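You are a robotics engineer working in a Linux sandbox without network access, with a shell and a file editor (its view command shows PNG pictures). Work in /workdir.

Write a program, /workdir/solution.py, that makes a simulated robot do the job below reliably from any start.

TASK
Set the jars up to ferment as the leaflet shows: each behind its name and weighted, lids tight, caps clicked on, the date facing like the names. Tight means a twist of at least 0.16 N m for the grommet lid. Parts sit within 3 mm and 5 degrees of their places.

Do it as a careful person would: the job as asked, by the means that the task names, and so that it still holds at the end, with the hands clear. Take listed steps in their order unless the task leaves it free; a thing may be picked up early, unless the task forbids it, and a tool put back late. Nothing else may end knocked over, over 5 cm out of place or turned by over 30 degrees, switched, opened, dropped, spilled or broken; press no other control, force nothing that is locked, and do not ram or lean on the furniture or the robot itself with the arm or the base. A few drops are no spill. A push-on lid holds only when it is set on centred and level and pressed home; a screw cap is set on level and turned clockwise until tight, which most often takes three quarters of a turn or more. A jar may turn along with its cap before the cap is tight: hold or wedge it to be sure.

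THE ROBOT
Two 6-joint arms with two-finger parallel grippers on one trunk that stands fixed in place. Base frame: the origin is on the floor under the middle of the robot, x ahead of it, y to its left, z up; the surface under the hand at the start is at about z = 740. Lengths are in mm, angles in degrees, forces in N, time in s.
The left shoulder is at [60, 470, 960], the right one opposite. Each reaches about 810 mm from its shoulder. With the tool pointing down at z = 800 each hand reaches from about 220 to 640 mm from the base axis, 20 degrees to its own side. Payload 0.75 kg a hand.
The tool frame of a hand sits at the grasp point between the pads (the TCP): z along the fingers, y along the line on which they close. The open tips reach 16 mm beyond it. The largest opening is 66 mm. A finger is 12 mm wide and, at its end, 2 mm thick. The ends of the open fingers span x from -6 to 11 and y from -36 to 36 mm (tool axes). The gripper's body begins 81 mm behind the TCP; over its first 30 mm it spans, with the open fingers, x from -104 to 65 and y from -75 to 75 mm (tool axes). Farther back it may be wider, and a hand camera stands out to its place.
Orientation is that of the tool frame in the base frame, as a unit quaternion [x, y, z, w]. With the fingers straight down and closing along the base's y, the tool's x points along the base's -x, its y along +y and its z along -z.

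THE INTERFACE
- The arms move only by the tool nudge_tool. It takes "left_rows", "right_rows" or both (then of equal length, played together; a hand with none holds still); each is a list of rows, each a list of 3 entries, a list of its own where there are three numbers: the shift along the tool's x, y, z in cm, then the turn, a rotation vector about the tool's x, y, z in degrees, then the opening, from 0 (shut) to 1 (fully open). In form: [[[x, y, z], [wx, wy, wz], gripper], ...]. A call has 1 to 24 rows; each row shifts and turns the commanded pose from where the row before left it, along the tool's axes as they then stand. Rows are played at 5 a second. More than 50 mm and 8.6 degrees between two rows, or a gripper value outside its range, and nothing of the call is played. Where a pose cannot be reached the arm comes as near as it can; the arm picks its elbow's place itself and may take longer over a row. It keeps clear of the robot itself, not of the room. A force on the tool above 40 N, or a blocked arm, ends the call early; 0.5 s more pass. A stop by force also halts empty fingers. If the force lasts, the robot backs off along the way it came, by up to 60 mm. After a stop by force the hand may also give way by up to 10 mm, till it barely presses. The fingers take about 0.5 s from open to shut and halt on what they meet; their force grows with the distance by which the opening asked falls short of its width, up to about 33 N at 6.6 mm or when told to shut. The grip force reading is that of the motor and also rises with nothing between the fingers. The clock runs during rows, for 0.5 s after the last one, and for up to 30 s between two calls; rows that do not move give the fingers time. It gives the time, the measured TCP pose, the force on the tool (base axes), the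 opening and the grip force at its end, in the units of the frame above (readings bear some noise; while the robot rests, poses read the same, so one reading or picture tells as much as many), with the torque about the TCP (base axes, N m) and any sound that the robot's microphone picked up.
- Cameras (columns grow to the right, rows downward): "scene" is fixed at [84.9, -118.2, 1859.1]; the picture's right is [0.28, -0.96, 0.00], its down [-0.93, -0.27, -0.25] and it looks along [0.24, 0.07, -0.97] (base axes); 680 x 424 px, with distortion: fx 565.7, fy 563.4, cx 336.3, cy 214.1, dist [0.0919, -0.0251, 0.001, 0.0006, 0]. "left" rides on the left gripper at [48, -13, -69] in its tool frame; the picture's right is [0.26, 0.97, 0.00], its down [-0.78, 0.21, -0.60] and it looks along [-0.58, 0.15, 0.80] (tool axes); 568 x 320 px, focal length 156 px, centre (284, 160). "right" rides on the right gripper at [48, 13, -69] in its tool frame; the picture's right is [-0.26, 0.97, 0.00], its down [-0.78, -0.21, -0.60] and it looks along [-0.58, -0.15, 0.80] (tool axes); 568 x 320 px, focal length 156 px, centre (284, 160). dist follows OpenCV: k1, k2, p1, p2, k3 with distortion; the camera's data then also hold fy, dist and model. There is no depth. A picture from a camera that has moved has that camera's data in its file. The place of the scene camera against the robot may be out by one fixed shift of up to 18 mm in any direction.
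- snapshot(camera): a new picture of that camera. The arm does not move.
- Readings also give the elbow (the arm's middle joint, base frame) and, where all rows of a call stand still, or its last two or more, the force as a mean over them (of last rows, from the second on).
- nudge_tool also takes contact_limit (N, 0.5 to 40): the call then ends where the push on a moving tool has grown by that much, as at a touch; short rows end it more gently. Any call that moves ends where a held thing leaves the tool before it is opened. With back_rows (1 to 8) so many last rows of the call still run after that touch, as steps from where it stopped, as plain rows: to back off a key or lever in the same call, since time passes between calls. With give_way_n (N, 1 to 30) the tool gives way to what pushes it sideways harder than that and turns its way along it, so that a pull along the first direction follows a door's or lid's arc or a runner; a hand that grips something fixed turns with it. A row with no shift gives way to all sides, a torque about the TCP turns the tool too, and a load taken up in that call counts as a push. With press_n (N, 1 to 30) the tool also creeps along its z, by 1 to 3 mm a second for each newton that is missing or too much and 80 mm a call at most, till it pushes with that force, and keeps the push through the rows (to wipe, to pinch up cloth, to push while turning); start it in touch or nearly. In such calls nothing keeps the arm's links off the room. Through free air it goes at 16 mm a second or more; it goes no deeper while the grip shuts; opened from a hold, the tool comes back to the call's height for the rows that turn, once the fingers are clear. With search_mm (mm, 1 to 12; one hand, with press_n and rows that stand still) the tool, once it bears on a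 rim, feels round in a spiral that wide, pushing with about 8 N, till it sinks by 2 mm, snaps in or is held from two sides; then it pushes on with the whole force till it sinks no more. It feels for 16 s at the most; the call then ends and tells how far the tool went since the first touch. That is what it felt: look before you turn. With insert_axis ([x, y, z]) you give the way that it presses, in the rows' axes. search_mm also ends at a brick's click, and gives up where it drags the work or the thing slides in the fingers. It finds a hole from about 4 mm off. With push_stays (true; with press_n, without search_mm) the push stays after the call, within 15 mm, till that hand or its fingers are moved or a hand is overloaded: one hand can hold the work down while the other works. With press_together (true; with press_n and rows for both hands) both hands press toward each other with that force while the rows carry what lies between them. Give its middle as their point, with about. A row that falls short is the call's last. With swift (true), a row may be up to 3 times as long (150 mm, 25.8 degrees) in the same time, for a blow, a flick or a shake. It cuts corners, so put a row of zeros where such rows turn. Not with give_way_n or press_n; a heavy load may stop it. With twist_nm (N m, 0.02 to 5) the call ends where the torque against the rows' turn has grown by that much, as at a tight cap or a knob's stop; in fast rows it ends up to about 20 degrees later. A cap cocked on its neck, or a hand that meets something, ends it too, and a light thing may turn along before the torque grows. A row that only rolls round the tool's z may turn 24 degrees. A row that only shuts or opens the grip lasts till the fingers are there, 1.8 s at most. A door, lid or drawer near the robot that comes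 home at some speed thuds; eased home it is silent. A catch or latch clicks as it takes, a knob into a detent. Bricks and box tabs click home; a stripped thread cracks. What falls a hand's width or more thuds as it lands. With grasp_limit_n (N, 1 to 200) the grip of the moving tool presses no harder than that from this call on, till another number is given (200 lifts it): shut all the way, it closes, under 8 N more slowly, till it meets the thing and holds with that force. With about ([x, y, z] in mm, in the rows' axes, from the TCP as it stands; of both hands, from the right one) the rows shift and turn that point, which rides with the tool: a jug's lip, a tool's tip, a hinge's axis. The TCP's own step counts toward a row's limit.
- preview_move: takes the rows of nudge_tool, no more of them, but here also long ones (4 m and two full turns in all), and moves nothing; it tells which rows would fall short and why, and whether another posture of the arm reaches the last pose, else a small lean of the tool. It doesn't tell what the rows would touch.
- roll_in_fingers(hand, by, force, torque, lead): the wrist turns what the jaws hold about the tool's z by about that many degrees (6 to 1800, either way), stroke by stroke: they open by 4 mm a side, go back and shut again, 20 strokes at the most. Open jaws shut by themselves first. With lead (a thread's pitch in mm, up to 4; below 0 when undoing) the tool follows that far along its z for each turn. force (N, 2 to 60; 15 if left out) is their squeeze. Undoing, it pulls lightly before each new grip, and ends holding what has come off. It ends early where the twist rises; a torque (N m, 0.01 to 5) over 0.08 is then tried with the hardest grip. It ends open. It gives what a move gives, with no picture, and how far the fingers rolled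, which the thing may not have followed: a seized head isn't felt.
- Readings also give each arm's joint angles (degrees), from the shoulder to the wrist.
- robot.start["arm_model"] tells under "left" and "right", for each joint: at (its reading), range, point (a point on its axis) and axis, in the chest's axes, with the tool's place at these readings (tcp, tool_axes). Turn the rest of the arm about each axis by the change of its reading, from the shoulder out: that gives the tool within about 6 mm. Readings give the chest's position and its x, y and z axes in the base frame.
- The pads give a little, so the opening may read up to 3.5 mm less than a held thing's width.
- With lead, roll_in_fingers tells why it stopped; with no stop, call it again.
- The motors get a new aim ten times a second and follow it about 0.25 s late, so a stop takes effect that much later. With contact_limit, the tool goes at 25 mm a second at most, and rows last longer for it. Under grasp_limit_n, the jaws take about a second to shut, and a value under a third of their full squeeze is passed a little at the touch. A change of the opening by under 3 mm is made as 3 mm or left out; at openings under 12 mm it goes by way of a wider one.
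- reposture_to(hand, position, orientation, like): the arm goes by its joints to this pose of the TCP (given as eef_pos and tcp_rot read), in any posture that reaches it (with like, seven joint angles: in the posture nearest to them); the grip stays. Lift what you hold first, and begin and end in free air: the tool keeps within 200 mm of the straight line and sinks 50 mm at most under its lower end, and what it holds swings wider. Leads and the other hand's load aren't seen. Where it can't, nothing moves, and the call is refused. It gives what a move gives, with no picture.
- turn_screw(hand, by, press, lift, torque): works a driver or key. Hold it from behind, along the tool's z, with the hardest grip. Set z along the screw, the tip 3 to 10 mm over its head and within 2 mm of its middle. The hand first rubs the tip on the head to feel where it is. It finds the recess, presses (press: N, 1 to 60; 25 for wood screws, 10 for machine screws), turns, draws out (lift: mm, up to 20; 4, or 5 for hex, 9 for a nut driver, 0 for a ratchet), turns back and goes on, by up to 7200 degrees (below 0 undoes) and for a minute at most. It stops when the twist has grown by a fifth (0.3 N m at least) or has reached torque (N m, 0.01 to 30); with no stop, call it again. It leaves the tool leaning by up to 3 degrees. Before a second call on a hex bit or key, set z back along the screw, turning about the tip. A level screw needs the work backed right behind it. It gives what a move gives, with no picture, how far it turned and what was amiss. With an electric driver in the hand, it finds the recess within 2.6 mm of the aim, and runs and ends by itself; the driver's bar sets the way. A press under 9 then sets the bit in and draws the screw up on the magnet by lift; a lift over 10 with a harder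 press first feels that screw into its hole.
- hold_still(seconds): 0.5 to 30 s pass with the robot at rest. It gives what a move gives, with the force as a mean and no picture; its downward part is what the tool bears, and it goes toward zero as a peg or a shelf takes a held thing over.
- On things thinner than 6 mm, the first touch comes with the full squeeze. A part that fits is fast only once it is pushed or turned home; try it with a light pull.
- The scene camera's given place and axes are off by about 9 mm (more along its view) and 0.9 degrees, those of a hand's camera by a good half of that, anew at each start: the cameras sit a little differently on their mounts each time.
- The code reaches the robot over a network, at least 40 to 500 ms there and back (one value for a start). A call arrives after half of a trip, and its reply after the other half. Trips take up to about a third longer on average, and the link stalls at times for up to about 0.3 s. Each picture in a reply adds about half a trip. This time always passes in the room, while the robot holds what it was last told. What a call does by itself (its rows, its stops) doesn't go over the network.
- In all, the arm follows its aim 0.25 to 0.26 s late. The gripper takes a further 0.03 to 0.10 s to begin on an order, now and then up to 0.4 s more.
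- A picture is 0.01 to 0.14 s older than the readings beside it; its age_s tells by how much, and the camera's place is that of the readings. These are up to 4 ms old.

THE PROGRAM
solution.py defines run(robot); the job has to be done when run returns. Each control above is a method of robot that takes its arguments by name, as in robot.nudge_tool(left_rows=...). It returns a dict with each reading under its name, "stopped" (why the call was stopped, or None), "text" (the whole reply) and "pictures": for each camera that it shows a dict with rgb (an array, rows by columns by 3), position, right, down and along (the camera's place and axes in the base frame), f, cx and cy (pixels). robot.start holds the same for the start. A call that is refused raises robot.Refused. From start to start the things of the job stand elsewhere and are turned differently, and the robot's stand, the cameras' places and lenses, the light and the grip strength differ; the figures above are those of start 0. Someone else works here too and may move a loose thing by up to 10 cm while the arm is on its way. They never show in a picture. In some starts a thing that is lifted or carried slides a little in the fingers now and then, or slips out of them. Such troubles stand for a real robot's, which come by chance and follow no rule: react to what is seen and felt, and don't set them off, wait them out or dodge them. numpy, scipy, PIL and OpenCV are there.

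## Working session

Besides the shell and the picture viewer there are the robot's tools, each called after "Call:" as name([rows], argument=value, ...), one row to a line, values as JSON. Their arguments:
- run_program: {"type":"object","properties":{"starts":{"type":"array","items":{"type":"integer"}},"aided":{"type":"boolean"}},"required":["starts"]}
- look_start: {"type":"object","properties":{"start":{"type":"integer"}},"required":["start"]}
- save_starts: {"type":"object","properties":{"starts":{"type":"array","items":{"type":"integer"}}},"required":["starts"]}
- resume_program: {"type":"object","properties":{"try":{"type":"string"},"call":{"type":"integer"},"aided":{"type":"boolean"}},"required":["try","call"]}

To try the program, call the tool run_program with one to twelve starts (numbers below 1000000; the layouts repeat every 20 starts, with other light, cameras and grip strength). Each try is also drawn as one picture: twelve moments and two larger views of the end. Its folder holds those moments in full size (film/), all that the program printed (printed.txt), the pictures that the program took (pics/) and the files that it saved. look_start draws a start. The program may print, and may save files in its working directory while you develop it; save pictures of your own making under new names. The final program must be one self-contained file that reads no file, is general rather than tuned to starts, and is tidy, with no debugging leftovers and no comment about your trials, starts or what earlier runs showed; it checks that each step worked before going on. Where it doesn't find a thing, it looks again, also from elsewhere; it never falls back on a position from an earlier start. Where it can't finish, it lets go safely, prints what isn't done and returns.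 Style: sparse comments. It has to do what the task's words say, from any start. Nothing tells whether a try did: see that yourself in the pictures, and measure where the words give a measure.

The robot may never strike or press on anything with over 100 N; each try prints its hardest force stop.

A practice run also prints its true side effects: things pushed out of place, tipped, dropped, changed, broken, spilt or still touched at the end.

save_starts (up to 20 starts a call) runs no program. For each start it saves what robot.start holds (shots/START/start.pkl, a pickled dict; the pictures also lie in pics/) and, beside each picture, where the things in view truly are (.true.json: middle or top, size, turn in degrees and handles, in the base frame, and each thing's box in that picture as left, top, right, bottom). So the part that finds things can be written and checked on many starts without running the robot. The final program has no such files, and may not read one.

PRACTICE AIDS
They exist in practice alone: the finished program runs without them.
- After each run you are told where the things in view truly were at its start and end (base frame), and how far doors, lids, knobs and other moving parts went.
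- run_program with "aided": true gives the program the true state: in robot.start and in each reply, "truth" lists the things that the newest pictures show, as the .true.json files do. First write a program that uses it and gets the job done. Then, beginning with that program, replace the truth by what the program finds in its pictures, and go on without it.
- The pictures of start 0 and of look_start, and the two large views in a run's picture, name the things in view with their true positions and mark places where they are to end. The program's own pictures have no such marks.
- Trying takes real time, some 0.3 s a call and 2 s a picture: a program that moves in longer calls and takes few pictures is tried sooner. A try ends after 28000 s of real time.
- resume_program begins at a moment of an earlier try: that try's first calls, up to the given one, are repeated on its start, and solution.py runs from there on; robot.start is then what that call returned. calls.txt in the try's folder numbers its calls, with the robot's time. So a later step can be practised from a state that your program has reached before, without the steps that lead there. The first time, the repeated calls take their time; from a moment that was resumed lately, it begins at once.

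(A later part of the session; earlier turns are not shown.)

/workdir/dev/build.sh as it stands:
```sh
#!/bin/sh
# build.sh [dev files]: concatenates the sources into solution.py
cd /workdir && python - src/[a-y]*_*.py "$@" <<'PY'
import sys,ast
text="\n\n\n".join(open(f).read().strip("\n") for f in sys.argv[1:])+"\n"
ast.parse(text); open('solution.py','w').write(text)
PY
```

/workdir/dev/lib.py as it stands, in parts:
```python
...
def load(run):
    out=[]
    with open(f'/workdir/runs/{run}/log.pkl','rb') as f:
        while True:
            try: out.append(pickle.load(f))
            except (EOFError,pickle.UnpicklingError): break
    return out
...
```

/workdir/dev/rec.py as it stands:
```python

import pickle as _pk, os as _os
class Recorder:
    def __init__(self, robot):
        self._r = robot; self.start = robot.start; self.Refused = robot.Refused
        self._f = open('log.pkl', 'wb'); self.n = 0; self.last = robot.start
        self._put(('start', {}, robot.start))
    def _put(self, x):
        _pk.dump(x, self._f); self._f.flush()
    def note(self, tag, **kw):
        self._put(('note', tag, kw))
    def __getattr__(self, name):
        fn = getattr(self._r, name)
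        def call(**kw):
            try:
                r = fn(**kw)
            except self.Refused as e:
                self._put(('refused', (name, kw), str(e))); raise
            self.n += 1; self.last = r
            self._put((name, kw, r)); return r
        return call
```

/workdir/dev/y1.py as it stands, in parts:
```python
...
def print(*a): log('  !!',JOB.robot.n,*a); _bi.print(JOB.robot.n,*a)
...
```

Call:
run_program(starts=[1040,1041,1043,1044,1045,1047,1049,1051,1053,1055,1056,1058])

```text
start 1040: the program ran to its end; ended at 1431 s after 832 calls; force stops 0; side effects: none; picture: runs/039_start1040/film.png
truly, at the start (base frame, mm): chili jar middle [435.0, 335.0, 804.0], turned -90.0 degrees; glass weight middle [290.0, 420.0, 765.0], turned -90.0 degrees; airlock middle [455.0, -170.0, 791.0], turned -90.0 degrees; mustard green jar middle [435.0, 245.0, 804.0], turned -90.0 degrees; glass weight middle [290.0, 340.0, 765.0], turned -90.0 degrees; airlock middle [455.0, -240.0, 791.0], turned -90.0 degrees; carrot jar middle [435.0, 425.0, 804.0], turned -90.0 degrees; glass weight middle [290.0, 260.0, 765.0], turned -90.0 degrees; airlock middle [455.0, -310.0, 791.0], turned -90.0 degrees; date slate middle [350.0, -205.0, 789.0], turned -90.0 degrees; grommet lid middle [432.0, 149.0, 767.0], turned -7.0 degrees; dust cap middle [255.0, -170.0, 760.0], turned -90.0 degrees; grommet lid middle [431.0, 39.0, 767.0], turned 125.0 degrees; dust cap middle [255.0, -245.0, 760.0], turned -90.0 degrees; grommet lid middle [454.0, -97.0, 767.0], turned -113.0 degrees; dust cap middle [252.0, -350.0, 760.0], turned 67.0 degrees
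truly, at the end (base frame, mm): chili jar middle [299.0, 152.0, 814.0], turned 96.0 degrees; airlock middle [299.0, 152.0, 898.0], turned -31.0 degrees; mustard green jar middle [297.0, 53.0, 814.0], turned -120.0 degrees; airlock middle [297.0, 53.0, 898.0], turned -69.0 degrees; carrot jar middle [298.0, -47.0, 814.0], turned -165.0 degrees; airlock middle [298.0, -48.0, 898.0], turned -78.0 degrees; date slate middle [343.0, 2.0, 799.0], turned -90.0 degrees; grommet lid middle [297.0, 53.0, 866.0], turned -58.0 degrees; dust cap middle [299.0, 152.0, 930.0], turned -175.0 degrees; grommet lid middle [298.0, -47.0, 866.0], turned 91.0 degrees; dust cap middle [297.0, 53.0, 930.0], turned -150.0 degrees; grommet lid middle [299.0, 152.0, 866.0], turned -177.0 degrees; dust cap middle [298.0, -48.0, 930.0], turned 108.0 degrees; fermenting set leaflet middle [652.0, -288.0, 873.0], turned -90.0 degrees
The jars are set up.

start 1041: the program ran to its end; ended at 2194 s after 1288 calls; force stops 0; side effects: none; picture: runs/039_start1041/film.png
truly, at the start (base frame, mm): chili jar middle [485.0, 185.0, 804.0], turned -90.0 degrees; glass weight middle [340.0, 270.0, 765.0], turned -90.0 degrees; airlock middle [505.0, -320.0, 791.0], turned -90.0 degrees; mustard green jar middle [485.0, 95.0, 804.0], turned -90.0 degrees; glass weight middle [340.0, 190.0, 765.0], turned -90.0 degrees; airlock middle [505.0, -390.0, 791.0], turned -90.0 degrees; carrot jar middle [485.0, 275.0, 804.0], turned -90.0 degrees; glass weight middle [340.0, 110.0, 765.0], turned -90.0 degrees; airlock middle [505.0, -460.0, 791.0], turned -90.0 degrees; date slate middle [400.0, -355.0, 789.0], turned -90.0 degrees; grommet lid middle [495.0, 0.0, 767.0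], turned -90.0 degrees; dust cap middle [305.0, -320.0, 760.0], turned -90.0 degrees; grommet lid middle [514.0, -83.0, 767.0], turned -2.0 degrees; dust cap middle [305.0, -395.0, 760.0], turned -90.0 degrees; grommet lid middle [497.0, -223.0, 767.0], turned -27.0 degrees; dust cap middle [305.0, -470.0, 760.0], turned -90.0 degrees
truly, at the end (base frame, mm): chili jar middle [350.0, 1.0, 814.0], turned -175.0 degrees; glass weight middle [353.0, 1.0, 851.0], turned -175.0 degrees; airlock middle [350.0, 0.0, 898.0], turned -37.0 degrees; mustard green jar middle [351.0, -100.0, 814.0], turned -101.0 degrees; glass weight middle [351.0, -100.0, 851.0], turned -158.0 degrees; airlock middle [351.0, -100.0, 898.0], turned -93.0 degrees; carrot jar middle [351.0, -200.0, 814.0], turned -154.0 degrees; glass weight middle [349.0, -201.0, 851.0], turned -134.0 degrees; airlock middle [351.0, -200.0, 898.0], turned -48.0 degrees; date slate middle [395.0, -150.0, 799.0], turned -90.0 degrees; grommet lid middle [350.0, 1.0, 866.0], turned -142.0 degrees; dust cap middle [350.0, 0.0, 930.0], turned -64.0 degrees; grommet lid middle [351.0, -100.0, 866.0], turned -33.0 degrees; dust cap middle [351.0, -100.0, 930.0], turned -55.0 degrees; grommet lid middle [351.0, -200.0, 866.0], turned -72.0 degrees; dust cap middle [351.0, -200.0, 930.0], turned -47.0 degrees
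the weight is not where it was.
the lid did not go into its seat.
the lid did not go into its seat.
The jars are set up.

start 1043: the program ran to its end; ended at 1426 s after 990 calls; force stops 0; side effects: none; picture: runs/039_start1043/film.png
truly, at the start (base frame, mm): chili jar middle [435.0, 335.0, 804.0], turned -90.0 degrees; glass weight middle [290.0, 420.0, 765.0], turned -90.0 degrees; airlock middle [455.0, -170.0, 791.0], turned -90.0 degrees; mustard green jar middle [435.0, 245.0, 804.0], turned -90.0 degrees; glass weight middle [290.0, 340.0, 765.0], turned -90.0 degrees; airlock middle [455.0, -240.0, 791.0], turned -90.0 degrees; carrot jar middle [423.0, 416.0, 804.0], turned 148.0 degrees; glass weight middle [290.0, 260.0, 765.0], turned -90.0 degrees; airlock middle [455.0, -310.0, 791.0], turned -90.0 degrees; date slate middle [350.0, -205.0, 789.0], turned -90.0 degrees; grommet lid middle [445.0, 150.0, 767.0], turned -90.0 degrees; dust cap middle [255.0, -170.0, 760.0], turned -90.0 degrees; grommet lid middle [427.0, 62.0, 767.0], turned -137.0 degrees; dust cap middle [255.0, -245.0, 760.0], turned -90.0 degrees; grommet lid middle [431.0, -107.0, 767.0], turned -96.0 degrees; dust cap middle [255.0, -320.0, 760.0], turned -90.0 degrees
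truly, at the end (base frame, mm): chili jar middle [298.0, 150.0, 814.0], turned -153.0 degrees; airlock middle [298.0, 150.0, 898.0], turned -28.0 degrees; mustard green jar middle [297.0, 50.0, 814.0], turned -120.0 degrees; airlock middle [297.0, 51.0, 898.0], turned -69.0 degrees; carrot jar middle [300.0, -49.0, 814.0], turned -49.0 degrees; airlock middle [300.0, -49.0, 898.0], turned -81.0 degrees; date slate middle [344.0, 1.0, 799.0], turned -90.0 degrees; grommet lid middle [298.0, 150.0, 866.0], turned -140.0 degrees; dust cap middle [298.0, 152.0, 933.0], turned -137.0 degrees; grommet lid middle [297.0, 50.0, 866.0], turned -179.0 degrees; dust cap middle [255.0, -245.0, 760.0], turned -90.0 degrees; grommet lid middle [300.0, -49.0, 866.0], turned 76.0 degrees; dust cap middle [255.0, -320.0, 760.0], turned -90.0 degrees
stopped in row 1 (right hand): the held thing left the tool; the commanded pose is now the measured one.
the cap does not stand where it was set.
the cap was not found.
the cap is not where it was.
no arm can bring the cap to its place.
the cap was not found.
no arm can bring the cap to its place.
the cap was not found.
the cap was not found.
Giving up: the cap could not be fitted. Not done: cap (left pocket), cap (middle pocket), cap (right pocket).

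start 1044: the program ran to its end; ended at 1351 s after 860 calls; force stops 0; side effects: none; picture: runs/039_start1044/film.png
truly, at the start (base frame, mm): chili jar middle [535.0, 235.0, 804.0], turned -90.0 degrees; glass weight middle [390.0, 320.0, 765.0], turned -90.0 degrees; airlock middle [555.0, -270.0, 791.0], turned -90.0 degrees; mustard green jar middle [532.0, 128.0, 804.0], turned 71.0 degrees; glass weight middle [390.0, 240.0, 765.0], turned -90.0 degrees; airlock middle [555.0, -340.0, 791.0], turned -90.0 degrees; carrot jar middle [535.0, 325.0, 804.0], turned -90.0 degrees; glass weight middle [390.0, 160.0, 765.0], turned -90.0 degrees; airlock middle [555.0, -410.0, 791.0], turned -90.0 degrees; date slate middle [450.0, -305.0, 789.0], turned -90.0 degrees; grommet lid middle [545.0, 50.0, 767.0], turned -90.0 degrees; dust cap middle [364.0, -282.0, 760.0], turned -18.0 degrees; grommet lid middle [545.0, -50.0, 767.0], turned -90.0 degrees; dust cap middle [355.0, -345.0, 760.0], turned -90.0 degrees; grommet lid middle [545.0, -150.0, 767.0], turned -90.0 degrees; dust cap middle [355.0, -420.0, 760.0], turned -90.0 degrees
truly, at the end (base frame, mm): chili jar middle [399.0, 50.0, 814.0], turned -132.0 degrees; glass weight middle [399.0, 52.0, 851.0], turned -135.0 degrees; airlock middle [399.0, 50.0, 898.0], turned -46.0 degrees; mustard green jar middle [401.0, -50.0, 814.0], turned 29.0 degrees; glass weight middle [403.0, -49.0, 851.0], turned -125.0 degrees; airlock middle [401.0, -50.0, 898.0], turned -83.0 degrees; carrot jar middle [400.0, -150.0, 814.0], turned -169.0 degrees; glass weight middle [397.0, -151.0, 851.0], turned -75.0 degrees; airlock middle [400.0, -150.0, 898.0], turned -56.0 degrees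; date slate middle [445.0, -100.0, 799.0], turned -90.0 degrees; grommet lid middle [399.0, 50.0, 866.0], turned -137.0 degrees; dust cap middle [399.0, 50.0, 930.0], turned -23.0 degrees; grommet lid middle [401.0, -50.0, 866.0], turned -117.0 degrees; dust cap middle [401.0, -50.0, 930.0], turned -62.0 degrees; grommet lid middle [400.0, -150.0, 866.0], turned -137.0 degrees; dust cap middle [400.0, -150.0, 930.0], turned -57.0 degrees
The jars are set up.

start 1045: the program ran to its end; ended at 1193 s after 719 calls; force stops 0; side effects: none; picture: runs/039_start1045/film.png
truly, at the start (base frame, mm): chili jar middle [453.0, 297.0, 804.0], turned 73.0 degrees; glass weight middle [283.0, 386.0, 765.0], turned 152.0 degrees; airlock middle [455.0, -220.0, 791.0], turned -90.0 degrees; mustard green jar middle [435.0, 195.0, 804.0], turned -90.0 degrees; glass weight middle [287.0, 276.0, 765.0], turned 8.0 degrees; airlock middle [455.0, -290.0, 791.0], turned -90.0 degrees; carrot jar middle [435.0, 375.0, 804.0], turned -90.0 degrees; glass weight middle [290.0, 210.0, 765.0], turned -90.0 degrees; airlock middle [455.0, -360.0, 791.0], turned -90.0 degrees; date slate middle [350.0, -255.0, 789.0], turned -90.0 degrees; grommet lid middle [445.0, 100.0, 767.0], turned -90.0 degrees; dust cap middle [255.0, -220.0, 760.0], turned -90.0 degrees; grommet lid middle [426.0, 17.0, 767.0], turned 10.0 degrees; dust cap middle [255.0, -295.0, 760.0], turned -90.0 degrees; grommet lid middle [445.0, -100.0, 767.0], turned -90.0 degrees; dust cap middle [265.0, -401.0, 760.0], turned -78.0 degrees
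truly, at the end (base frame, mm): chili jar middle [299.0, 100.0, 814.0], turned 21.0 degrees; glass weight middle [298.0, 100.0, 851.0], turned 95.0 degrees; airlock middle [299.0, 100.0, 898.0], turned -69.0 degrees; mustard green jar middle [299.0, 0.0, 814.0], turned 105.0 degrees; airlock middle [299.0, -1.0, 898.0], turned -80.0 degrees; carrot jar middle [300.0, -99.0, 814.0], turned 116.0 degrees; glass weight middle [301.0, -101.0, 851.0], turned 170.0 degrees; airlock middle [300.0, -99.0, 898.0], turned -79.0 degrees; date slate middle [344.0, -50.0, 799.0], turned -90.0 degrees; grommet lid middle [299.0, 100.0, 866.0], turned -39.0 degrees; dust cap middle [299.0, 100.0, 930.0], turned -121.0 degrees; grommet lid middle [299.0, 0.0, 866.0], turned -150.0 degrees; dust cap middle [299.0, -1.0, 930.0], turned -112.0 degrees; grommet lid middle [300.0, -99.0, 866.0], turned 180.0 degrees; dust cap middle [300.0, -99.0, 930.0], turned -40.0 degrees
The jars are set up.

start 1047: the program ran to its end; ended at 1189 s after 783 calls; force stops 0; side effects: none; picture: runs/039_start1047/film.png
truly, at the start (base frame, mm): chili jar middle [435.0, 235.0, 804.0], turned -90.0 degrees; glass weight middle [290.0, 320.0, 765.0], turned -90.0 degrees; airlock middle [455.0, -270.0, 791.0], turned -90.0 degrees; mustard green jar middle [425.0, 126.0, 804.0], turned 99.0 degrees; glass weight middle [290.0, 240.0, 765.0], turned -90.0 degrees; airlock middle [455.0, -340.0, 791.0], turned -90.0 degrees; carrot jar middle [435.0, 325.0, 804.0], turned -90.0 degrees; glass weight middle [290.0, 160.0, 765.0], turned -90.0 degrees; airlock middle [455.0, -410.0, 791.0], turned -90.0 degrees; date slate middle [350.0, -305.0, 789.0], turned -90.0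 degrees; grommet lid middle [445.0, 33.0, 767.0], turned -44.0 degrees; dust cap middle [255.0, -270.0, 760.0], turned -90.0 degrees; grommet lid middle [453.0, -98.0, 767.0], turned 157.0 degrees; dust cap middle [255.0, -345.0, 760.0], turned -90.0 degrees; grommet lid middle [433.0, -197.0, 767.0], turned 140.0 degrees; dust cap middle [255.0, -420.0, 760.0], turned -90.0 degrees
truly, at the end (base frame, mm): chili jar middle [300.0, 50.0, 814.0], turned -132.0 degrees; glass weight middle [301.0, 50.0, 851.0], turned -133.0 degrees; mustard green jar middle [301.0, -50.0, 814.0], turned 60.0 degrees; glass weight middle [302.0, -49.0, 851.0], turned -128.0 degrees; carrot jar middle [301.0, -150.0, 814.0], turned -133.0 degrees; glass weight middle [300.0, -150.0, 851.0], turned -131.0 degrees; airlock middle [301.0, -150.0, 898.0], turned -46.0 degrees; date slate middle [344.0, -100.0, 799.0], turned -90.0 degrees; grommet lid middle [300.0, 50.0, 866.0], turned -89.0 degrees; dust cap middle [300.0, 50.0, 930.0], turned -147.0 degrees; grommet lid middle [301.0, -50.0, 866.0], turned 136.0 degrees; grommet lid middle [301.0, -150.0, 866.0], turned 86.0 degrees; fermenting set leaflet middle [663.0, -281.0, 873.0], turned -82.0 degrees
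the lid is not where it was.
The jars are set up.

start 1049: the program ran to its end; ended at 2370 s after 1635 calls; force stops 0; side effects: none; picture: runs/039_start1049/film.png
truly, at the start (base frame, mm): chili jar middle [535.0, 135.0, 804.0], turned -90.0 degrees; glass weight middle [390.0, 220.0, 765.0], turned -90.0 degrees; airlock middle [555.0, -370.0, 791.0], turned -90.0 degrees; mustard green jar middle [535.0, 45.0, 804.0], turned -90.0 degrees; glass weight middle [390.0, 140.0, 765.0], turned -90.0 degrees; airlock middle [555.0, -440.0, 791.0], turned -90.0 degrees; carrot jar middle [530.0, 245.0, 804.0], turned -97.0 degrees; glass weight middle [390.0, 60.0, 765.0], turned -90.0 degrees; airlock middle [555.0, -510.0, 791.0], turned -90.0 degrees; date slate middle [450.0, -405.0, 789.0], turned -90.0 degrees; grommet lid middle [538.0, -61.0, 767.0], turned -121.0 degrees; dust cap middle [355.0, -370.0, 760.0], turned -90.0 degrees; grommet lid middle [545.0, -150.0, 767.0], turned -90.0 degrees; dust cap middle [355.0, -445.0, 760.0], turned -90.0 degrees; grommet lid middle [545.0, -250.0, 767.0], turned -90.0 degrees; dust cap middle [355.0, -551.0, 760.0], turned -13.0 degrees
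truly, at the end (base frame, mm): chili jar middle [348.0, -33.0, 814.0], turned -102.0 degrees; glass weight middle [350.0, -33.0, 851.0], turned -119.0 degrees; airlock middle [554.0, -351.0, 791.0], turned -90.0 degrees; mustard green jar middle [368.0, -131.0, 814.0], turned -108.0 degrees; glass weight middle [369.0, -130.0, 851.0], turned -135.0 degrees; airlock middle [553.0, -421.0, 791.0], turned -90.0 degrees; carrot jar middle [390.0, -229.0, 814.0], turned -162.0 degrees; glass weight middle [388.0, -229.0, 851.0], turned -115.0 degrees; airlock middle [553.0, -491.0, 791.0], turned -90.0 degrees; date slate middle [423.0, -170.0, 799.0], turned -78.0 degrees; grommet lid middle [399.0, -56.0, 803.0], turned 81.0 degrees; dust cap middle [354.0, -350.0, 760.0], turned -90.0 degrees; grommet lid middle [368.0, -131.0, 866.0], turned -92.0 degrees; dust cap middle [353.0, -425.0, 760.0], turned -90.0 degrees; grommet lid middle [390.0, -229.0, 866.0], turned -118.0 degrees; dust cap middle [353.0, -531.0, 760.0], turned -13.0 degrees
the lid did not go into its seat.
the lid did not go into its seat.
the right arm cannot get there.
the lid did not go into its seat.
the right arm cannot get there.
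the lid did not go into its seat.
the right arm cannot get there.
the lid does not stand where it was set.
Giving up: the lid could not be fitted. Not done: lid (left pocket), airlock (left pocket), airlock (middle pocket), airlock (right pocket), cap (left pocket), cap (middle pocket), cap (right pocket).

start 1051: the program ran to its end; ended at 1424 s after 875 calls; force stops 0; side effects: none; picture: runs/039_start1051/film.png
truly, at the start (base frame, mm): chili jar middle [435.0, 335.0, 804.0], turned -90.0 degrees; glass weight middle [290.0, 420.0, 765.0], turned -90.0 degrees; airlock middle [455.0, -170.0, 791.0], turned -90.0 degrees; mustard green jar middle [435.0, 245.0, 804.0], turned -90.0 degrees; glass weight middle [290.0, 340.0, 765.0], turned -90.0 degrees; airlock middle [455.0, -240.0, 791.0], turned -90.0 degrees; carrot jar middle [439.0, 413.0, 804.0], turned -2.0 degrees; glass weight middle [290.0, 260.0, 765.0], turned -90.0 degrees; airlock middle [455.0, -310.0, 791.0], turned -90.0 degrees; date slate middle [350.0, -205.0, 789.0], turned -90.0 degrees; grommet lid middle [462.0, 131.0, 767.0], turned -57.0 degrees; dust cap middle [255.0, -170.0, 760.0], turned -90.0 degrees; grommet lid middle [464.0, 39.0, 767.0], turned 114.0 degrees; dust cap middle [255.0, -245.0, 760.0], turned -90.0 degrees; grommet lid middle [445.0, -50.0, 767.0], turned -90.0 degrees; dust cap middle [257.0, -346.0, 760.0], turned 32.0 degrees
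truly, at the end (base frame, mm): chili jar middle [299.0, 150.0, 814.0], turned 89.0 degrees; glass weight middle [301.0, 149.0, 851.0], turned 84.0 degrees; airlock middle [300.0, 150.0, 898.0], turned -30.0 degrees; mustard green jar middle [299.0, 50.0, 814.0], turned -151.0 degrees; glass weight middle [299.0, 50.0, 851.0], turned -167.0 degrees; airlock middle [299.0, 50.0, 898.0], turned -69.0 degrees; carrot jar middle [300.0, -49.0, 814.0], turned -61.0 degrees; glass weight middle [300.0, -47.0, 851.0], turned -130.0 degrees; airlock middle [300.0, -49.0, 898.0], turned -81.0 degrees; date slate middle [344.0, 1.0, 799.0], turned -90.0 degrees; grommet lid middle [299.0, 150.0, 866.0], turned 123.0 degrees; dust cap middle [300.0, 150.0, 930.0], turned -123.0 degrees; grommet lid middle [299.0, 50.0, 866.0], turned 28.0 degrees; dust cap middle [299.0, 50.0, 930.0], turned -121.0 degrees; grommet lid middle [300.0, -49.0, 866.0], turned -115.0 degrees; dust cap middle [300.0, -49.0, 930.0], turned 88.0 degrees
The jars are set up.

start 1053: the program ran to its end; ended at 1662 s after 1073 calls; force stops 0; side effects: none; picture: runs/039_start1053/film.png
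truly, at the start (base frame, mm): chili jar middle [535.0, 335.0, 804.0], turned -90.0 degrees; glass weight middle [390.0, 406.0, 765.0], turned 55.0 degrees; airlock middle [555.0, -170.0, 791.0], turned -90.0 degrees; mustard green jar middle [535.0, 245.0, 804.0], turned -90.0 degrees; glass weight middle [390.0, 340.0, 765.0], turned -90.0 degrees; airlock middle [555.0, -240.0, 791.0], turned -90.0 degrees; carrot jar middle [535.0, 425.0, 804.0], turned -90.0 degrees; glass weight middle [405.0, 241.0, 765.0], turned 20.0 degrees; airlock middle [555.0, -310.0, 791.0], turned -90.0 degrees; date slate middle [450.0, -205.0, 789.0], turned -90.0 degrees; grommet lid middle [525.0, 131.0, 767.0], turned 32.0 degrees; dust cap middle [355.0, -170.0, 760.0], turned -90.0 degrees; grommet lid middle [536.0, 38.0, 767.0], turned 103.0 degrees; dust cap middle [355.0, -245.0, 760.0], turned -90.0 degrees; grommet lid middle [545.0, -50.0, 767.0], turned -90.0 degrees; dust cap middle [355.0, -320.0, 760.0], turned -90.0 degrees
truly, at the end (base frame, mm): chili jar middle [400.0, 149.0, 814.0], turned -140.0 degrees; airlock middle [400.0, 149.0, 898.0], turned -50.0 degrees; mustard green jar middle [399.0, 49.0, 814.0], turned -122.0 degrees; airlock middle [400.0, 50.0, 898.0], turned -43.0 degrees; carrot jar middle [401.0, -49.0, 814.0], turned -126.0 degrees; airlock middle [401.0, -49.0, 898.0], turned -86.0 degrees; date slate middle [445.0, 1.0, 799.0], turned -90.0 degrees; grommet lid middle [400.0, 149.0, 866.0], turned -12.0 degrees; dust cap middle [400.0, 149.0, 930.0], turned -119.0 degrees; grommet lid middle [399.0, 49.0, 866.0], turned 76.0 degrees; dust cap middle [400.0, 50.0, 930.0], turned -56.0 degrees; grommet lid middle [401.0, -49.0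, 866.0], turned -145.0 degrees; dust cap middle [401.0, -49.0, 930.0], turned -66.0 degrees
The jars are set up.

start 1055: the program ran to its end; ended at 1248 s after 855 calls; force stops 0; side effects: none; picture: runs/039_start1055/film.png
truly, at the start (base frame, mm): chili jar middle [535.0, 185.0, 804.0], turned -90.0 degrees; glass weight middle [407.0, 286.0, 765.0], turned -111.0 degrees; airlock middle [555.0, -320.0, 791.0], turned -90.0 degrees; mustard green jar middle [520.0, 105.0, 804.0], turned 105.0 degrees; glass weight middle [390.0, 190.0, 765.0], turned -90.0 degrees; airlock middle [555.0, -390.0, 791.0], turned -90.0 degrees; carrot jar middle [535.0, 275.0, 804.0], turned -90.0 degrees; glass weight middle [383.0, 91.0, 765.0], turned 147.0 degrees; airlock middle [555.0, -460.0, 791.0], turned -90.0 degrees; date slate middle [450.0, -355.0, 789.0], turned -90.0 degrees; grommet lid middle [545.0, 0.0, 767.0], turned -90.0 degrees; dust cap middle [371.0, -307.0, 760.0], turned 146.0 degrees; grommet lid middle [534.0, -79.0, 767.0], turned 8.0 degrees; dust cap middle [355.0, -395.0, 760.0], turned -90.0 degrees; grommet lid middle [550.0, -223.0, 767.0], turned 22.0 degrees; dust cap middle [363.0, -496.0, 760.0], turned -61.0 degrees
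truly, at the end (base frame, mm): chili jar middle [399.0, -1.0, 814.0], turned -132.0 degrees; glass weight middle [398.0, -1.0, 851.0], turned -155.0 degrees; airlock middle [399.0, -1.0, 898.0], turned -38.0 degrees; mustard green jar middle [400.0, -100.0, 814.0], turned 69.0 degrees; glass weight middle [399.0, -101.0, 851.0], turned -77.0 degrees; airlock middle [400.0, -100.0, 898.0], turned -96.0 degrees; carrot jar middle [400.0, -201.0, 814.0], turned -155.0 degrees; glass weight middle [399.0, -201.0, 851.0], turned 154.0 degrees; airlock middle [400.0, -202.0, 898.0], turned -53.0 degrees; grommet lid middle [399.0, -1.0, 866.0], turned -115.0 degrees; grommet lid middle [400.0, -100.0, 866.0], turned 57.0 degrees; dust cap middle [400.0, -100.0, 930.0], turned -57.0 degrees; grommet lid middle [400.0, -201.0, 866.0], turned -16.0 degrees; dust cap middle [400.0, -202.0, 930.0], turned -18.0 degrees
The jars are set up.

start 1056: the program ran to its end; ended at 1337 s after 844 calls; force stops 0; side effects: none; picture: runs/039_start1056/film.png
truly, at the start (base frame, mm): chili jar middle [435.0, 185.0, 804.0], turned -90.0 degrees; glass weight middle [290.0, 270.0, 765.0], turned -90.0 degrees; airlock middle [455.0, -320.0, 791.0], turned -90.0 degrees; mustard green jar middle [435.0, 95.0, 804.0], turned -90.0 degrees; glass weight middle [290.0, 190.0, 765.0], turned -90.0 degrees; airlock middle [455.0, -390.0, 791.0], turned -90.0 degrees; carrot jar middle [435.0, 275.0, 804.0], turned -90.0 degrees; glass weight middle [290.0, 110.0, 765.0], turned -90.0 degrees; airlock middle [455.0, -460.0, 791.0], turned -90.0 degrees; date slate middle [350.0, -355.0, 789.0], turned -90.0 degrees; grommet lid middle [463.0, -19.0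, 767.0], turned -128.0 degrees; dust cap middle [255.0, -320.0, 760.0], turned -90.0 degrees; grommet lid middle [462.0, -149.0, 767.0], turned -54.0 degrees; dust cap middle [255.0, -395.0, 760.0], turned -90.0 degrees; grommet lid middle [448.0, -253.0, 767.0], turned -28.0 degrees; dust cap middle [258.0, -486.0, 760.0], turned 45.0 degrees
truly, at the end (base frame, mm): chili jar middle [301.0, -1.0, 814.0], turned -129.0 degrees; glass weight middle [301.0, -1.0, 851.0], turned -124.0 degrees; airlock middle [301.0, -1.0, 898.0], turned -76.0 degrees; mustard green jar middle [301.0, -100.0, 814.0], turned -126.0 degrees; glass weight middle [299.0, -99.0, 851.0], turned -116.0 degrees; airlock middle [301.0, -100.0, 898.0], turned -87.0 degrees; carrot jar middle [300.0, -200.0, 814.0], turned -169.0 degrees; glass weight middle [300.0, -200.0, 851.0], turned -93.0 degrees; airlock middle [300.0, -200.0, 898.0], turned -44.0 degrees; date slate middle [344.0, -151.0, 799.0], turned -90.0 degrees; grommet lid middle [301.0, -1.0, 866.0], turned -144.0 degrees; dust cap middle [301.0, -1.0, 930.0], turned -65.0 degrees; grommet lid middle [301.0, -100.0, 866.0], turned -65.0 degrees; dust cap middle [301.0, -100.0, 930.0], turned -54.0 degrees; grommet lid middle [300.0, -200.0, 866.0], turned -172.0 degrees; dust cap middle [300.0, -200.0, 930.0], turned 97.0 degrees
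the jar is not where it was.
The jars are set up.

start 1058: the program ran to its end; ended at 1320 s after 797 calls; force stops 0; side effects: none; picture: runs/039_start1058/film.png
truly, at the start (base frame, mm): chili jar middle [435.0, 235.0, 804.0], turned -90.0 degrees; glass weight middle [290.0, 320.0, 765.0], turned -90.0 degrees; airlock middle [455.0, -270.0, 791.0], turned -90.0 degrees; mustard green jar middle [441.0, 153.0, 804.0], turned -17.0 degrees; glass weight middle [290.0, 240.0, 765.0], turned -90.0 degrees; airlock middle [455.0, -340.0, 791.0], turned -90.0 degrees; carrot jar middle [435.0, 325.0, 804.0], turned -90.0 degrees; glass weight middle [290.0, 160.0, 765.0], turned -90.0 degrees; airlock middle [455.0, -410.0, 791.0], turned -90.0 degrees; date slate middle [350.0, -305.0, 789.0], turned -90.0 degrees; grommet lid middle [432.0, 63.0, 767.0], turned 104.0 degrees; dust cap middle [251.0, -255.0, 760.0], turned -30.0 degrees; grommet lid middle [458.0, -53.0, 767.0], turned -168.0 degrees; dust cap middle [255.0, -345.0, 760.0], turned -90.0 degrees; grommet lid middle [439.0, -196.0, 767.0], turned 47.0 degrees; dust cap middle [255.0, -420.0, 760.0], turned -90.0 degrees
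truly, at the end (base frame, mm): chili jar middle [300.0, 49.0, 814.0], turned 155.0 degrees; airlock middle [300.0, 49.0, 898.0], turned -68.0 degrees; mustard green jar middle [300.0, -50.0, 814.0], turned -48.0 degrees; airlock middle [300.0, -50.0, 898.0], turned -73.0 degrees; carrot jar middle [300.0, -151.0, 814.0], turned -151.0 degrees; glass weight middle [301.0, -150.0, 851.0], turned -122.0 degrees; airlock middle [300.0, -151.0, 898.0], turned -47.0 degrees; date slate middle [344.0, -101.0, 799.0], turned -90.0 degrees; grommet lid middle [300.0, 49.0, 866.0], turned -12.0 degrees; dust cap middle [300.0, 49.0, 930.0], turned -104.0 degrees; grommet lid middle [300.0, -50.0, 866.0], turned 163.0 degrees; dust cap middle [300.0, -50.0, 930.0], turned -48.0 degrees; grommet lid middle [300.0, -151.0, 866.0], turned -36.0 degrees; dust cap middle [300.0, -151.0, 930.0], turned -51.0 degrees; fermenting set leaflet middle [663.0, -284.0, 873.0], turned -82.0 degrees
The jars are set up.
```

```bash
cd /workdir
head -5 runs/039_start1049/calls.txt; ls runs/039_start1049/pics | wc -l; cat dev/m3.py
```

```text
1 2.7 s nudge_tool
2 4.2 s nudge_tool
3 4.4 s snapshot
4 7.6 s nudge_tool
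5 7.7 s snapshot
348
"""m3.py run first count [cols] : montage of the program's pictures from the first-th (negative from the end)"""
import sys,glob,cv2,numpy as np
fs=sorted(glob.glob(f'/workdir/runs/{sys.argv[1]}/pics/*.png'),key=lambda f:int(f.split('/')[-1].split('_')[0]))
a=int(sys.argv[2])%len(fs); fs=fs[a:a+int(sys.argv[3])]; c=int(sys.argv[4]) if len(sys.argv)>4 else 3
ims=[cv2.resize(cv2.rotate(cv2.imread(f),cv2.ROTATE_180),(568,320)) for f in fs]
for i,f in zip(ims,fs): cv2.putText(i,f.split('/')[-1],(3,20),0,.7,(0,255,255),2)
while len(ims)%c: ims.append(ims[0]*0)
s=min(1,1250/568/c)
cv2.imwrite('/workdir/view/t.png',cv2.resize(np.vstack([np.hstack(ims[i:i+c]) for i in range(0,len(ims),c)]),None,fx=s,fy=s,interpolation=cv2.INTER_AREA))
```

View /workdir/runs/039_start1049/film.png

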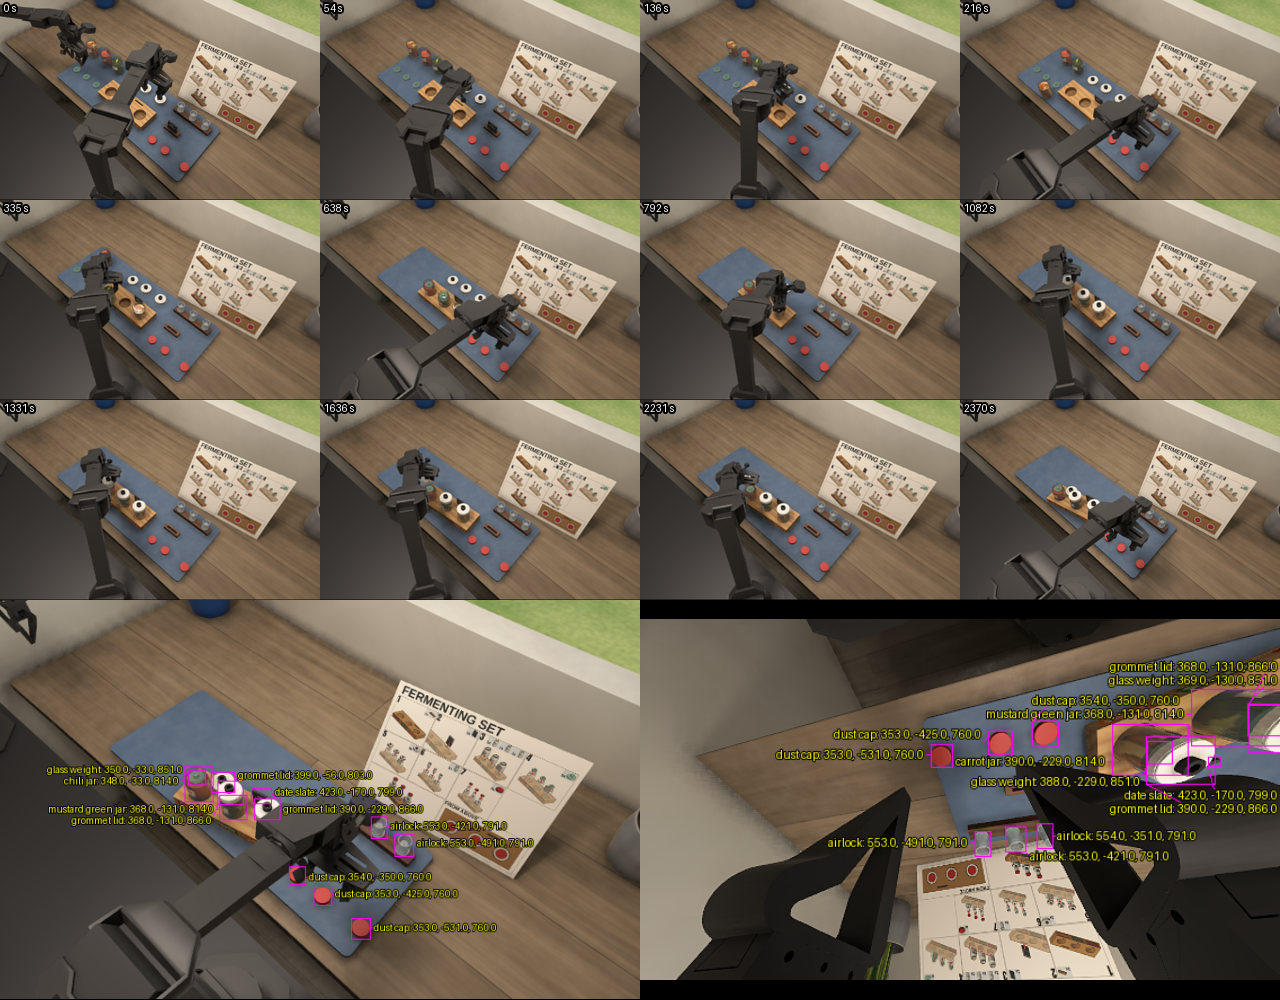

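```bash
cd /workdir && ls runs/039_start1049/ runs/039_start1049/pics | head -20 | tr '\n' ' '; cat > dev/n4.py <<'E'
import sys,glob,json,numpy as np
fs=sorted(glob.glob(f'/workdir/runs/{sys.argv[1]}/pics/*.png'),key=lambda f:int(f.split('/')[-1].split('_')[0]))
a,b=int(sys.argv[2]),int(sys.argv[3])
print(' | '.join(f"{k}:{f.split('/')[-1][:-4]} {np.round(json.load(open(f[:-3]+'json'))['position']).astype(int).tolist()}".replace('right','r').replace('left','l').replace(', ',',') for k,f in list(enumerate(fs))[a:b]))
E
echo; python dev/n4.py 039_start1049 88 174
```

```text
runs/039_start1049/: calls.txt film film.png pics printed.txt solution.py  runs/039_start1049/pics: 000_left.json 000_left.png 000_right.json 000_right.png 000_scene.json 000_scene.png 003_left.json 003_left.png 006_left.json 006_left.png 008_left.json 
88:596_r [444,-141,978] | 89:599_r [446,-139,972] | 90:621_r [369,-111,975] | 91:624_r [479,-94,865] | 92:626_r [480,-92,857] | 93:635_r [472,-166,851] | 94:644_r [476,-167,858] | 95:647_r [493,-156,878] | 96:649_r [492,-153,870] | 97:658_r [410,21,970] | 98:677_r [409,20,968] | 99:695_r [407,21,974] | 100:713_r [402,18,973] | 101:730_r [404,19,975] | 102:752_r [402,18,976] | 103:770_r [402,16,974] | 104:787_r [401,17,978] | 105:804_r [401,17,976] | 106:821_r [399,17,974] | 107:839_r [399,16,978] | 108:859_r [399,14,980] | 109:878_r [398,15,977] | 110:896_r [396,15,977] | 111:913_r [398,15,975] | 112:930_r [398,13,977] | 113:948_r [397,15,979] | 114:966_r [397,14,979] | 115:982_r [396,13,975] | 116:1000_r [397,13,978] | 117:1017_r [396,13,980] | 118:1035_r [395,13,981] | 119:1051_r [395,15,978] | 120:1070_r [394,14,979] | 121:1094_r [395,19,948] | 122:1098_r [428,-42,960] | 123:1116_r [395,14,980] | 124:1120_r [428,-41,979] | 125:1138_r [393,12,980] |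 126:1142_r [426,-43,982] | 127:1161_r [393,12,979] | 128:1165_r [422,-44,981] | 129:1185_r [390,11,982] | 130:1189_r [424,-44,982] | 131:1205_r [388,10,978] | 132:1209_r [422,-45,985] | 133:1225_r [388,8,980] | 134:1229_r [419,-45,984] | 135:1248_r [392,11,982] | 136:1252_r [425,-45,982] | 137:1268_r [393,12,981] | 138:1272_r [426,-44,982] | 139:1288_r [391,13,979] | 140:1292_r [423,-46,984] | 141:1310_r [391,11,983] | 142:1315_r [422,-46,982] | 143:1331_r [389,9,984] | 144:1335_r [420,-46,980] | 145:1361_r [387,9,944] | 146:1365_r [421,-46,966] | 147:1387_r [388,8,977] | 148:1391_r [419,-47,978] | 149:1412_r [386,6,979] | 150:1416_r [417,-48,979] | 151:1437_r [384,5,978] | 152:1441_r [416,-49,979] | 153:1463_r [384,5,978] | 154:1467_r [415,-51,978] | 155:1488_r [380,4,980] | 156:1492_r [413,-51,979] | 157:1513_r [381,4,979] | 158:1517_r [413,-50,979] | 159:1539_r [379,2,979] | 160:1543_r [409,-52,977] | 161:1564_r [378,2,978] | 162:1568_r [410,-54,978] | 163:1589_r [376,0,977] | 164:1593_r [407,-55,978] | 165:1614_r [374,0,979] | 166:1618_r [406,-55,980] | 167:1640_r [375,0,980] | 168:1644_r [403,-57,976] | 169:1673_r [376,2,950] | 170:1677_r [406,-57,963] | 171:1701_r [408,-58,957] | 172:1703_r [411,-60,968] | 173:1705_r [411,-60,974]
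```

```bash
cd /workdir && python - <<'E'
import cv2,numpy as np
ims=[]
for n in (658,677,713,859,1070,1098):
    im=cv2.imread(f'runs/039_start1049/pics/{n:03d}_right.png')
    im=cv2.resize(im[60:300,120:450],None,fx=1.25,fy=1.25,interpolation=cv2.INTER_CUBIC); cv2.putText(im,str(n),(3,20),0,.7,(0,255,255),2); ims.append(im)
cv2.imwrite('view/t.png',np.vstack([np.hstack(ims[:3]),np.hstack(ims[3:])]))
E
dev/build.sh dev/rec.py dev/y1.py
```

```text
(no output)
```

View /workdir/view/t.png

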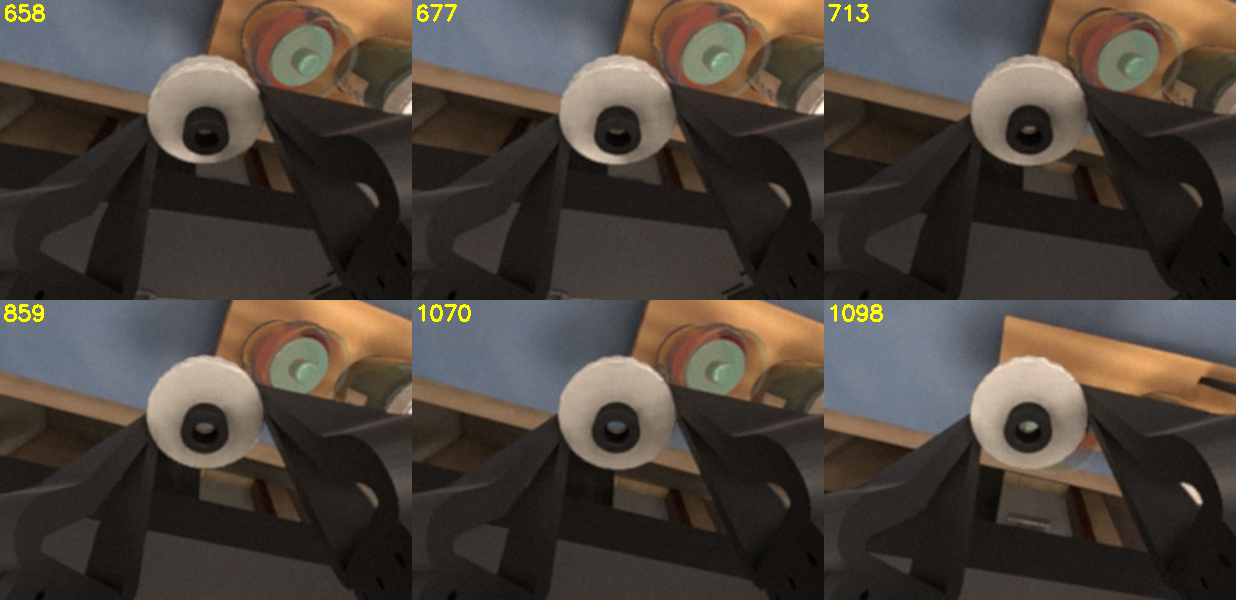

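Call:
run_program(starts=[1049,1041,1043], aided=true)

```text
start 1049: the program ran to its end; ended at 1341 s after 846 calls; force stops 0; side effects: none; picture: runs/040_start1049/film.png
truly, at the start (base frame, mm): chili jar middle [535.0, 135.0, 804.0], turned -90.0 degrees; glass weight middle [390.0, 220.0, 765.0], turned -90.0 degrees; airlock middle [555.0, -370.0, 791.0], turned -90.0 degrees; mustard green jar middle [535.0, 45.0, 804.0], turned -90.0 degrees; glass weight middle [390.0, 140.0, 765.0], turned -90.0 degrees; airlock middle [555.0, -440.0, 791.0], turned -90.0 degrees; carrot jar middle [530.0, 245.0, 804.0], turned -97.0 degrees; glass weight middle [390.0, 60.0, 765.0], turned -90.0 degrees; airlock middle [555.0, -510.0, 791.0], turned -90.0 degrees; date slate middle [450.0, -405.0, 789.0], turned -90.0 degrees; grommet lid middle [538.0, -61.0, 767.0], turned -121.0 degrees; dust cap middle [355.0, -370.0, 760.0], turned -90.0 degrees; grommet lid middle [545.0, -150.0, 767.0], turned -90.0 degrees; dust cap middle [355.0, -445.0, 760.0], turned -90.0 degrees; grommet lid middle [545.0, -250.0, 767.0], turned -90.0 degrees; dust cap middle [355.0, -551.0, 760.0], turned -13.0 degrees
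truly, at the end (base frame, mm): chili jar middle [401.0, -51.0, 814.0], turned -126.0 degrees; glass weight middle [400.0, -53.0, 851.0], turned -124.0 degrees; airlock middle [401.0, -51.0, 898.0], turned -95.0 degrees; mustard green jar middle [400.0, -151.0, 814.0], turned -123.0 degrees; glass weight middle [400.0, -149.0, 851.0], turned -147.0 degrees; airlock middle [400.0, -151.0, 898.0], turned -49.0 degrees; carrot jar middle [400.0, -251.0, 814.0], turned 158.0 degrees; airlock middle [400.0, -251.0, 898.0], turned -52.0 degrees; grommet lid middle [401.0, -51.0, 866.0], turned -152.0 degrees; dust cap middle [401.0, -51.0, 930.0], turned -58.0 degrees; grommet lid middle [400.0, -151.0, 866.0], turned -108.0 degrees; dust cap middle [400.0, -151.0, 930.0], turned -51.0 degrees; grommet lid middle [400.0, -251.0, 866.0], turned -165.0 degrees; dust cap middle [400.0, -251.0, 930.0], turned 25.0 degrees; jar caddy middle [407.0, -151.0, 772.0], turned -90.0 degrees; fermenting board middle [450.0, -150.0, 756.0], turned -90.0 degrees
804 stopped in row 8 (right hand): the held thing left the tool; the commanded pose is now the measured one.

start 1041: the program ran to its end; ended at 1645 s after 932 calls; force stops 0; side effects: none; picture: runs/040_start1041/film.png
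truly, at the start (base frame, mm): chili jar middle [485.0, 185.0, 804.0], turned -90.0 degrees; glass weight middle [340.0, 270.0, 765.0], turned -90.0 degrees; airlock middle [505.0, -320.0, 791.0], turned -90.0 degrees; mustard green jar middle [485.0, 95.0, 804.0], turned -90.0 degrees; glass weight middle [340.0, 190.0, 765.0], turned -90.0 degrees; airlock middle [505.0, -390.0, 791.0], turned -90.0 degrees; carrot jar middle [485.0, 275.0, 804.0], turned -90.0 degrees; glass weight middle [340.0, 110.0, 765.0], turned -90.0 degrees; airlock middle [505.0, -460.0, 791.0], turned -90.0 degrees; date slate middle [400.0, -355.0, 789.0], turned -90.0 degrees; grommet lid middle [495.0, 0.0, 767.0], turned -90.0 degrees; dust cap middle [305.0, -320.0, 760.0], turned -90.0 degrees; grommet lid middle [514.0, -83.0, 767.0], turned -2.0 degrees; dust cap middle [305.0, -395.0, 760.0], turned -90.0 degrees; grommet lid middle [497.0, -223.0, 767.0], turned -27.0 degrees; dust cap middle [305.0, -470.0, 760.0], turned -90.0 degrees
truly, at the end (base frame, mm): chili jar middle [350.0, -1.0, 814.0], turned -136.0 degrees; glass weight middle [351.0, 0.0, 851.0], turned -134.0 degrees; airlock middle [350.0, -1.0, 898.0], turned -37.0 degrees; mustard green jar middle [350.0, -100.0, 814.0], turned -106.0 degrees; glass weight middle [349.0, -102.0, 851.0], turned -156.0 degrees; airlock middle [350.0, -100.0, 898.0], turned -94.0 degrees; carrot jar middle [350.0, -200.0, 814.0], turned -163.0 degrees; glass weight middle [348.0, -201.0, 851.0], turned -143.0 degrees; airlock middle [350.0, -200.0, 898.0], turned -49.0 degrees; date slate middle [394.0, -151.0, 799.0], turned -90.0 degrees; grommet lid middle [350.0, -1.0, 866.0], turned -141.0 degrees; dust cap middle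 [350.0, -1.0, 930.0], turned -64.0 degrees; grommet lid middle [350.0, -100.0, 866.0], turned -34.0 degrees; dust cap middle [350.0, -100.0, 930.0], turned -52.0 degrees; grommet lid middle [350.0, -200.0, 866.0], turned -71.0 degrees; dust cap middle [350.0, -200.0, 930.0], turned -47.0 degrees
844 stopped in row 5 (right hand): the held thing left the tool; the commanded pose is now the measured one.

start 1043: the program ran to its end; ended at 1137 s after 792 calls; force stops 0; side effects: none; picture: runs/040_start1043/film.png
truly, at the start (base frame, mm): chili jar middle [435.0, 335.0, 804.0], turned -90.0 degrees; glass weight middle [290.0, 420.0, 765.0], turned -90.0 degrees; airlock middle [455.0, -170.0, 791.0], turned -90.0 degrees; mustard green jar middle [435.0, 245.0, 804.0], turned -90.0 degrees; glass weight middle [290.0, 340.0, 765.0], turned -90.0 degrees; airlock middle [455.0, -240.0, 791.0], turned -90.0 degrees; carrot jar middle [423.0, 416.0, 804.0], turned 148.0 degrees; glass weight middle [290.0, 260.0, 765.0], turned -90.0 degrees; airlock middle [455.0, -310.0, 791.0], turned -90.0 degrees; date slate middle [350.0, -205.0, 789.0], turned -90.0 degrees; grommet lid middle [445.0, 150.0, 767.0], turned -90.0 degrees; dust cap middle [255.0, -170.0, 760.0], turned -90.0 degrees; grommet lid middle [427.0, 62.0, 767.0], turned -137.0 degrees; dust cap middle [255.0, -245.0, 760.0], turned -90.0 degrees; grommet lid middle [431.0, -107.0, 767.0], turned -96.0 degrees; dust cap middle [255.0, -320.0, 760.0], turned -90.0 degrees
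truly, at the end (base frame, mm): chili jar middle [299.0, 150.0, 814.0], turned -146.0 degrees; airlock middle [300.0, 150.0, 898.0], turned -29.0 degrees; mustard green jar middle [299.0, 50.0, 814.0], turned -123.0 degrees; airlock middle [299.0, 49.0, 898.0], turned -70.0 degrees; carrot jar middle [300.0, -50.0, 814.0], turned 16.0 degrees; airlock middle [301.0, -50.0, 898.0], turned -80.0 degrees; date slate middle [344.0, 0.0, 799.0], turned -90.0 degrees; grommet lid middle [299.0, 150.0, 866.0], turned -139.0 degrees; dust cap middle [300.0, 150.0, 930.0], turned -173.0 degrees; grommet lid middle [299.0, 50.0, 866.0], turned -177.0 degrees; dust cap middle [299.0, 49.0, 930.0], turned -150.0 degrees; grommet lid middle [300.0, -50.0, 866.0], turned -165.0 degrees; dust cap middle [301.0, -50.0, 930.0], turned -53.0 degrees; fermenting set leaflet middle [669.0, -271.0, 873.0], turned -86.0 degrees
103 stopped in row 11 (left hand): the held thing left the tool; the commanded pose is now the measured one.
231 the weight is not where it was.
```

```bash
cd /workdir; python dev/n4.py 039_start1043 88 135; python - <<'E'
import pickle
s=pickle.load(open('/workdir/shots/1035/start.pkl','rb'))
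print(s['arm_model']['right']['range'], s['arm_model']['left']['range'])
E
```

```text
88:555_r [364,-165,889] | 89:557_r [366,-164,883] | 90:565_r [293,72,993] | 91:577_r [252,84,962] | 92:581_r [252,84,998] | 93:586_r [403,-268,915] | 94:588_r [405,-268,909] | 95:596_r [299,-8,1020] | 96:607_r [258,12,986] | 97:611_r [258,12,1024] | 98:615_r [412,-339,919] | 99:618_r [412,-339,912] | 100:626_r [300,-100,1020] | 101:639_r [260,-78,989] | 102:643_r [261,-78,1020] | 103:646_r [275,-243,839] | 104:648_r [276,-246,834] | 105:657_r [259,87,1011] | 106:684_r [252,88,1031] | 107:712_r [252,88,1016] | 108:740_r [254,89,1026] | 109:742_r [249,90,1042] | 110:744_r [243,93,1040] | 111:749_r [254,90,1025] | 112:751_r [247,89,1040] | 113:753_r [241,92,1041] | 114:759_l [342,269,1068] | 115:762_l [264,190,1068] | 116:765_l [157,200,1066] | 117:768_l [243,143,1069] | 118:771_l [336,297,1065] | 119:774_l [334,443,1064] | 120:777_l [243,325,1066] | 121:782_r [236,-48,1076] | 122:785_r [326,-201,1069] | 123:788_r [319,-343,1064] | 124:791_r [232,-229,1066] | 125:795_r [253,90,1028] | 126:797_r [247,92,1031] | 127:799_r [241,94,1038] | 128:805_l [293,278,1065] | 129:808_l [250,176,1068] | 130:811_l [146,144,1066] | 131:814_l [229,153,1068] | 132:817_l [329,304,1064] | 133:820_l [333,447,1065] | 134:824_l [229,335,1066]
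[[-175.0, 175.0], [-104.0, 70.0], [0.0, 0.0], [2.0, 178.0], [-175.0, 175.0], [-105.0, 126.0], [-175.0, 175.0]] [[-175.0, 175.0], [-104.0, 70.0], [0.0, 0.0], [2.0, 178.0], [-175.0, 175.0], [-105.0, 126.0], [-175.0, 175.0]]
```

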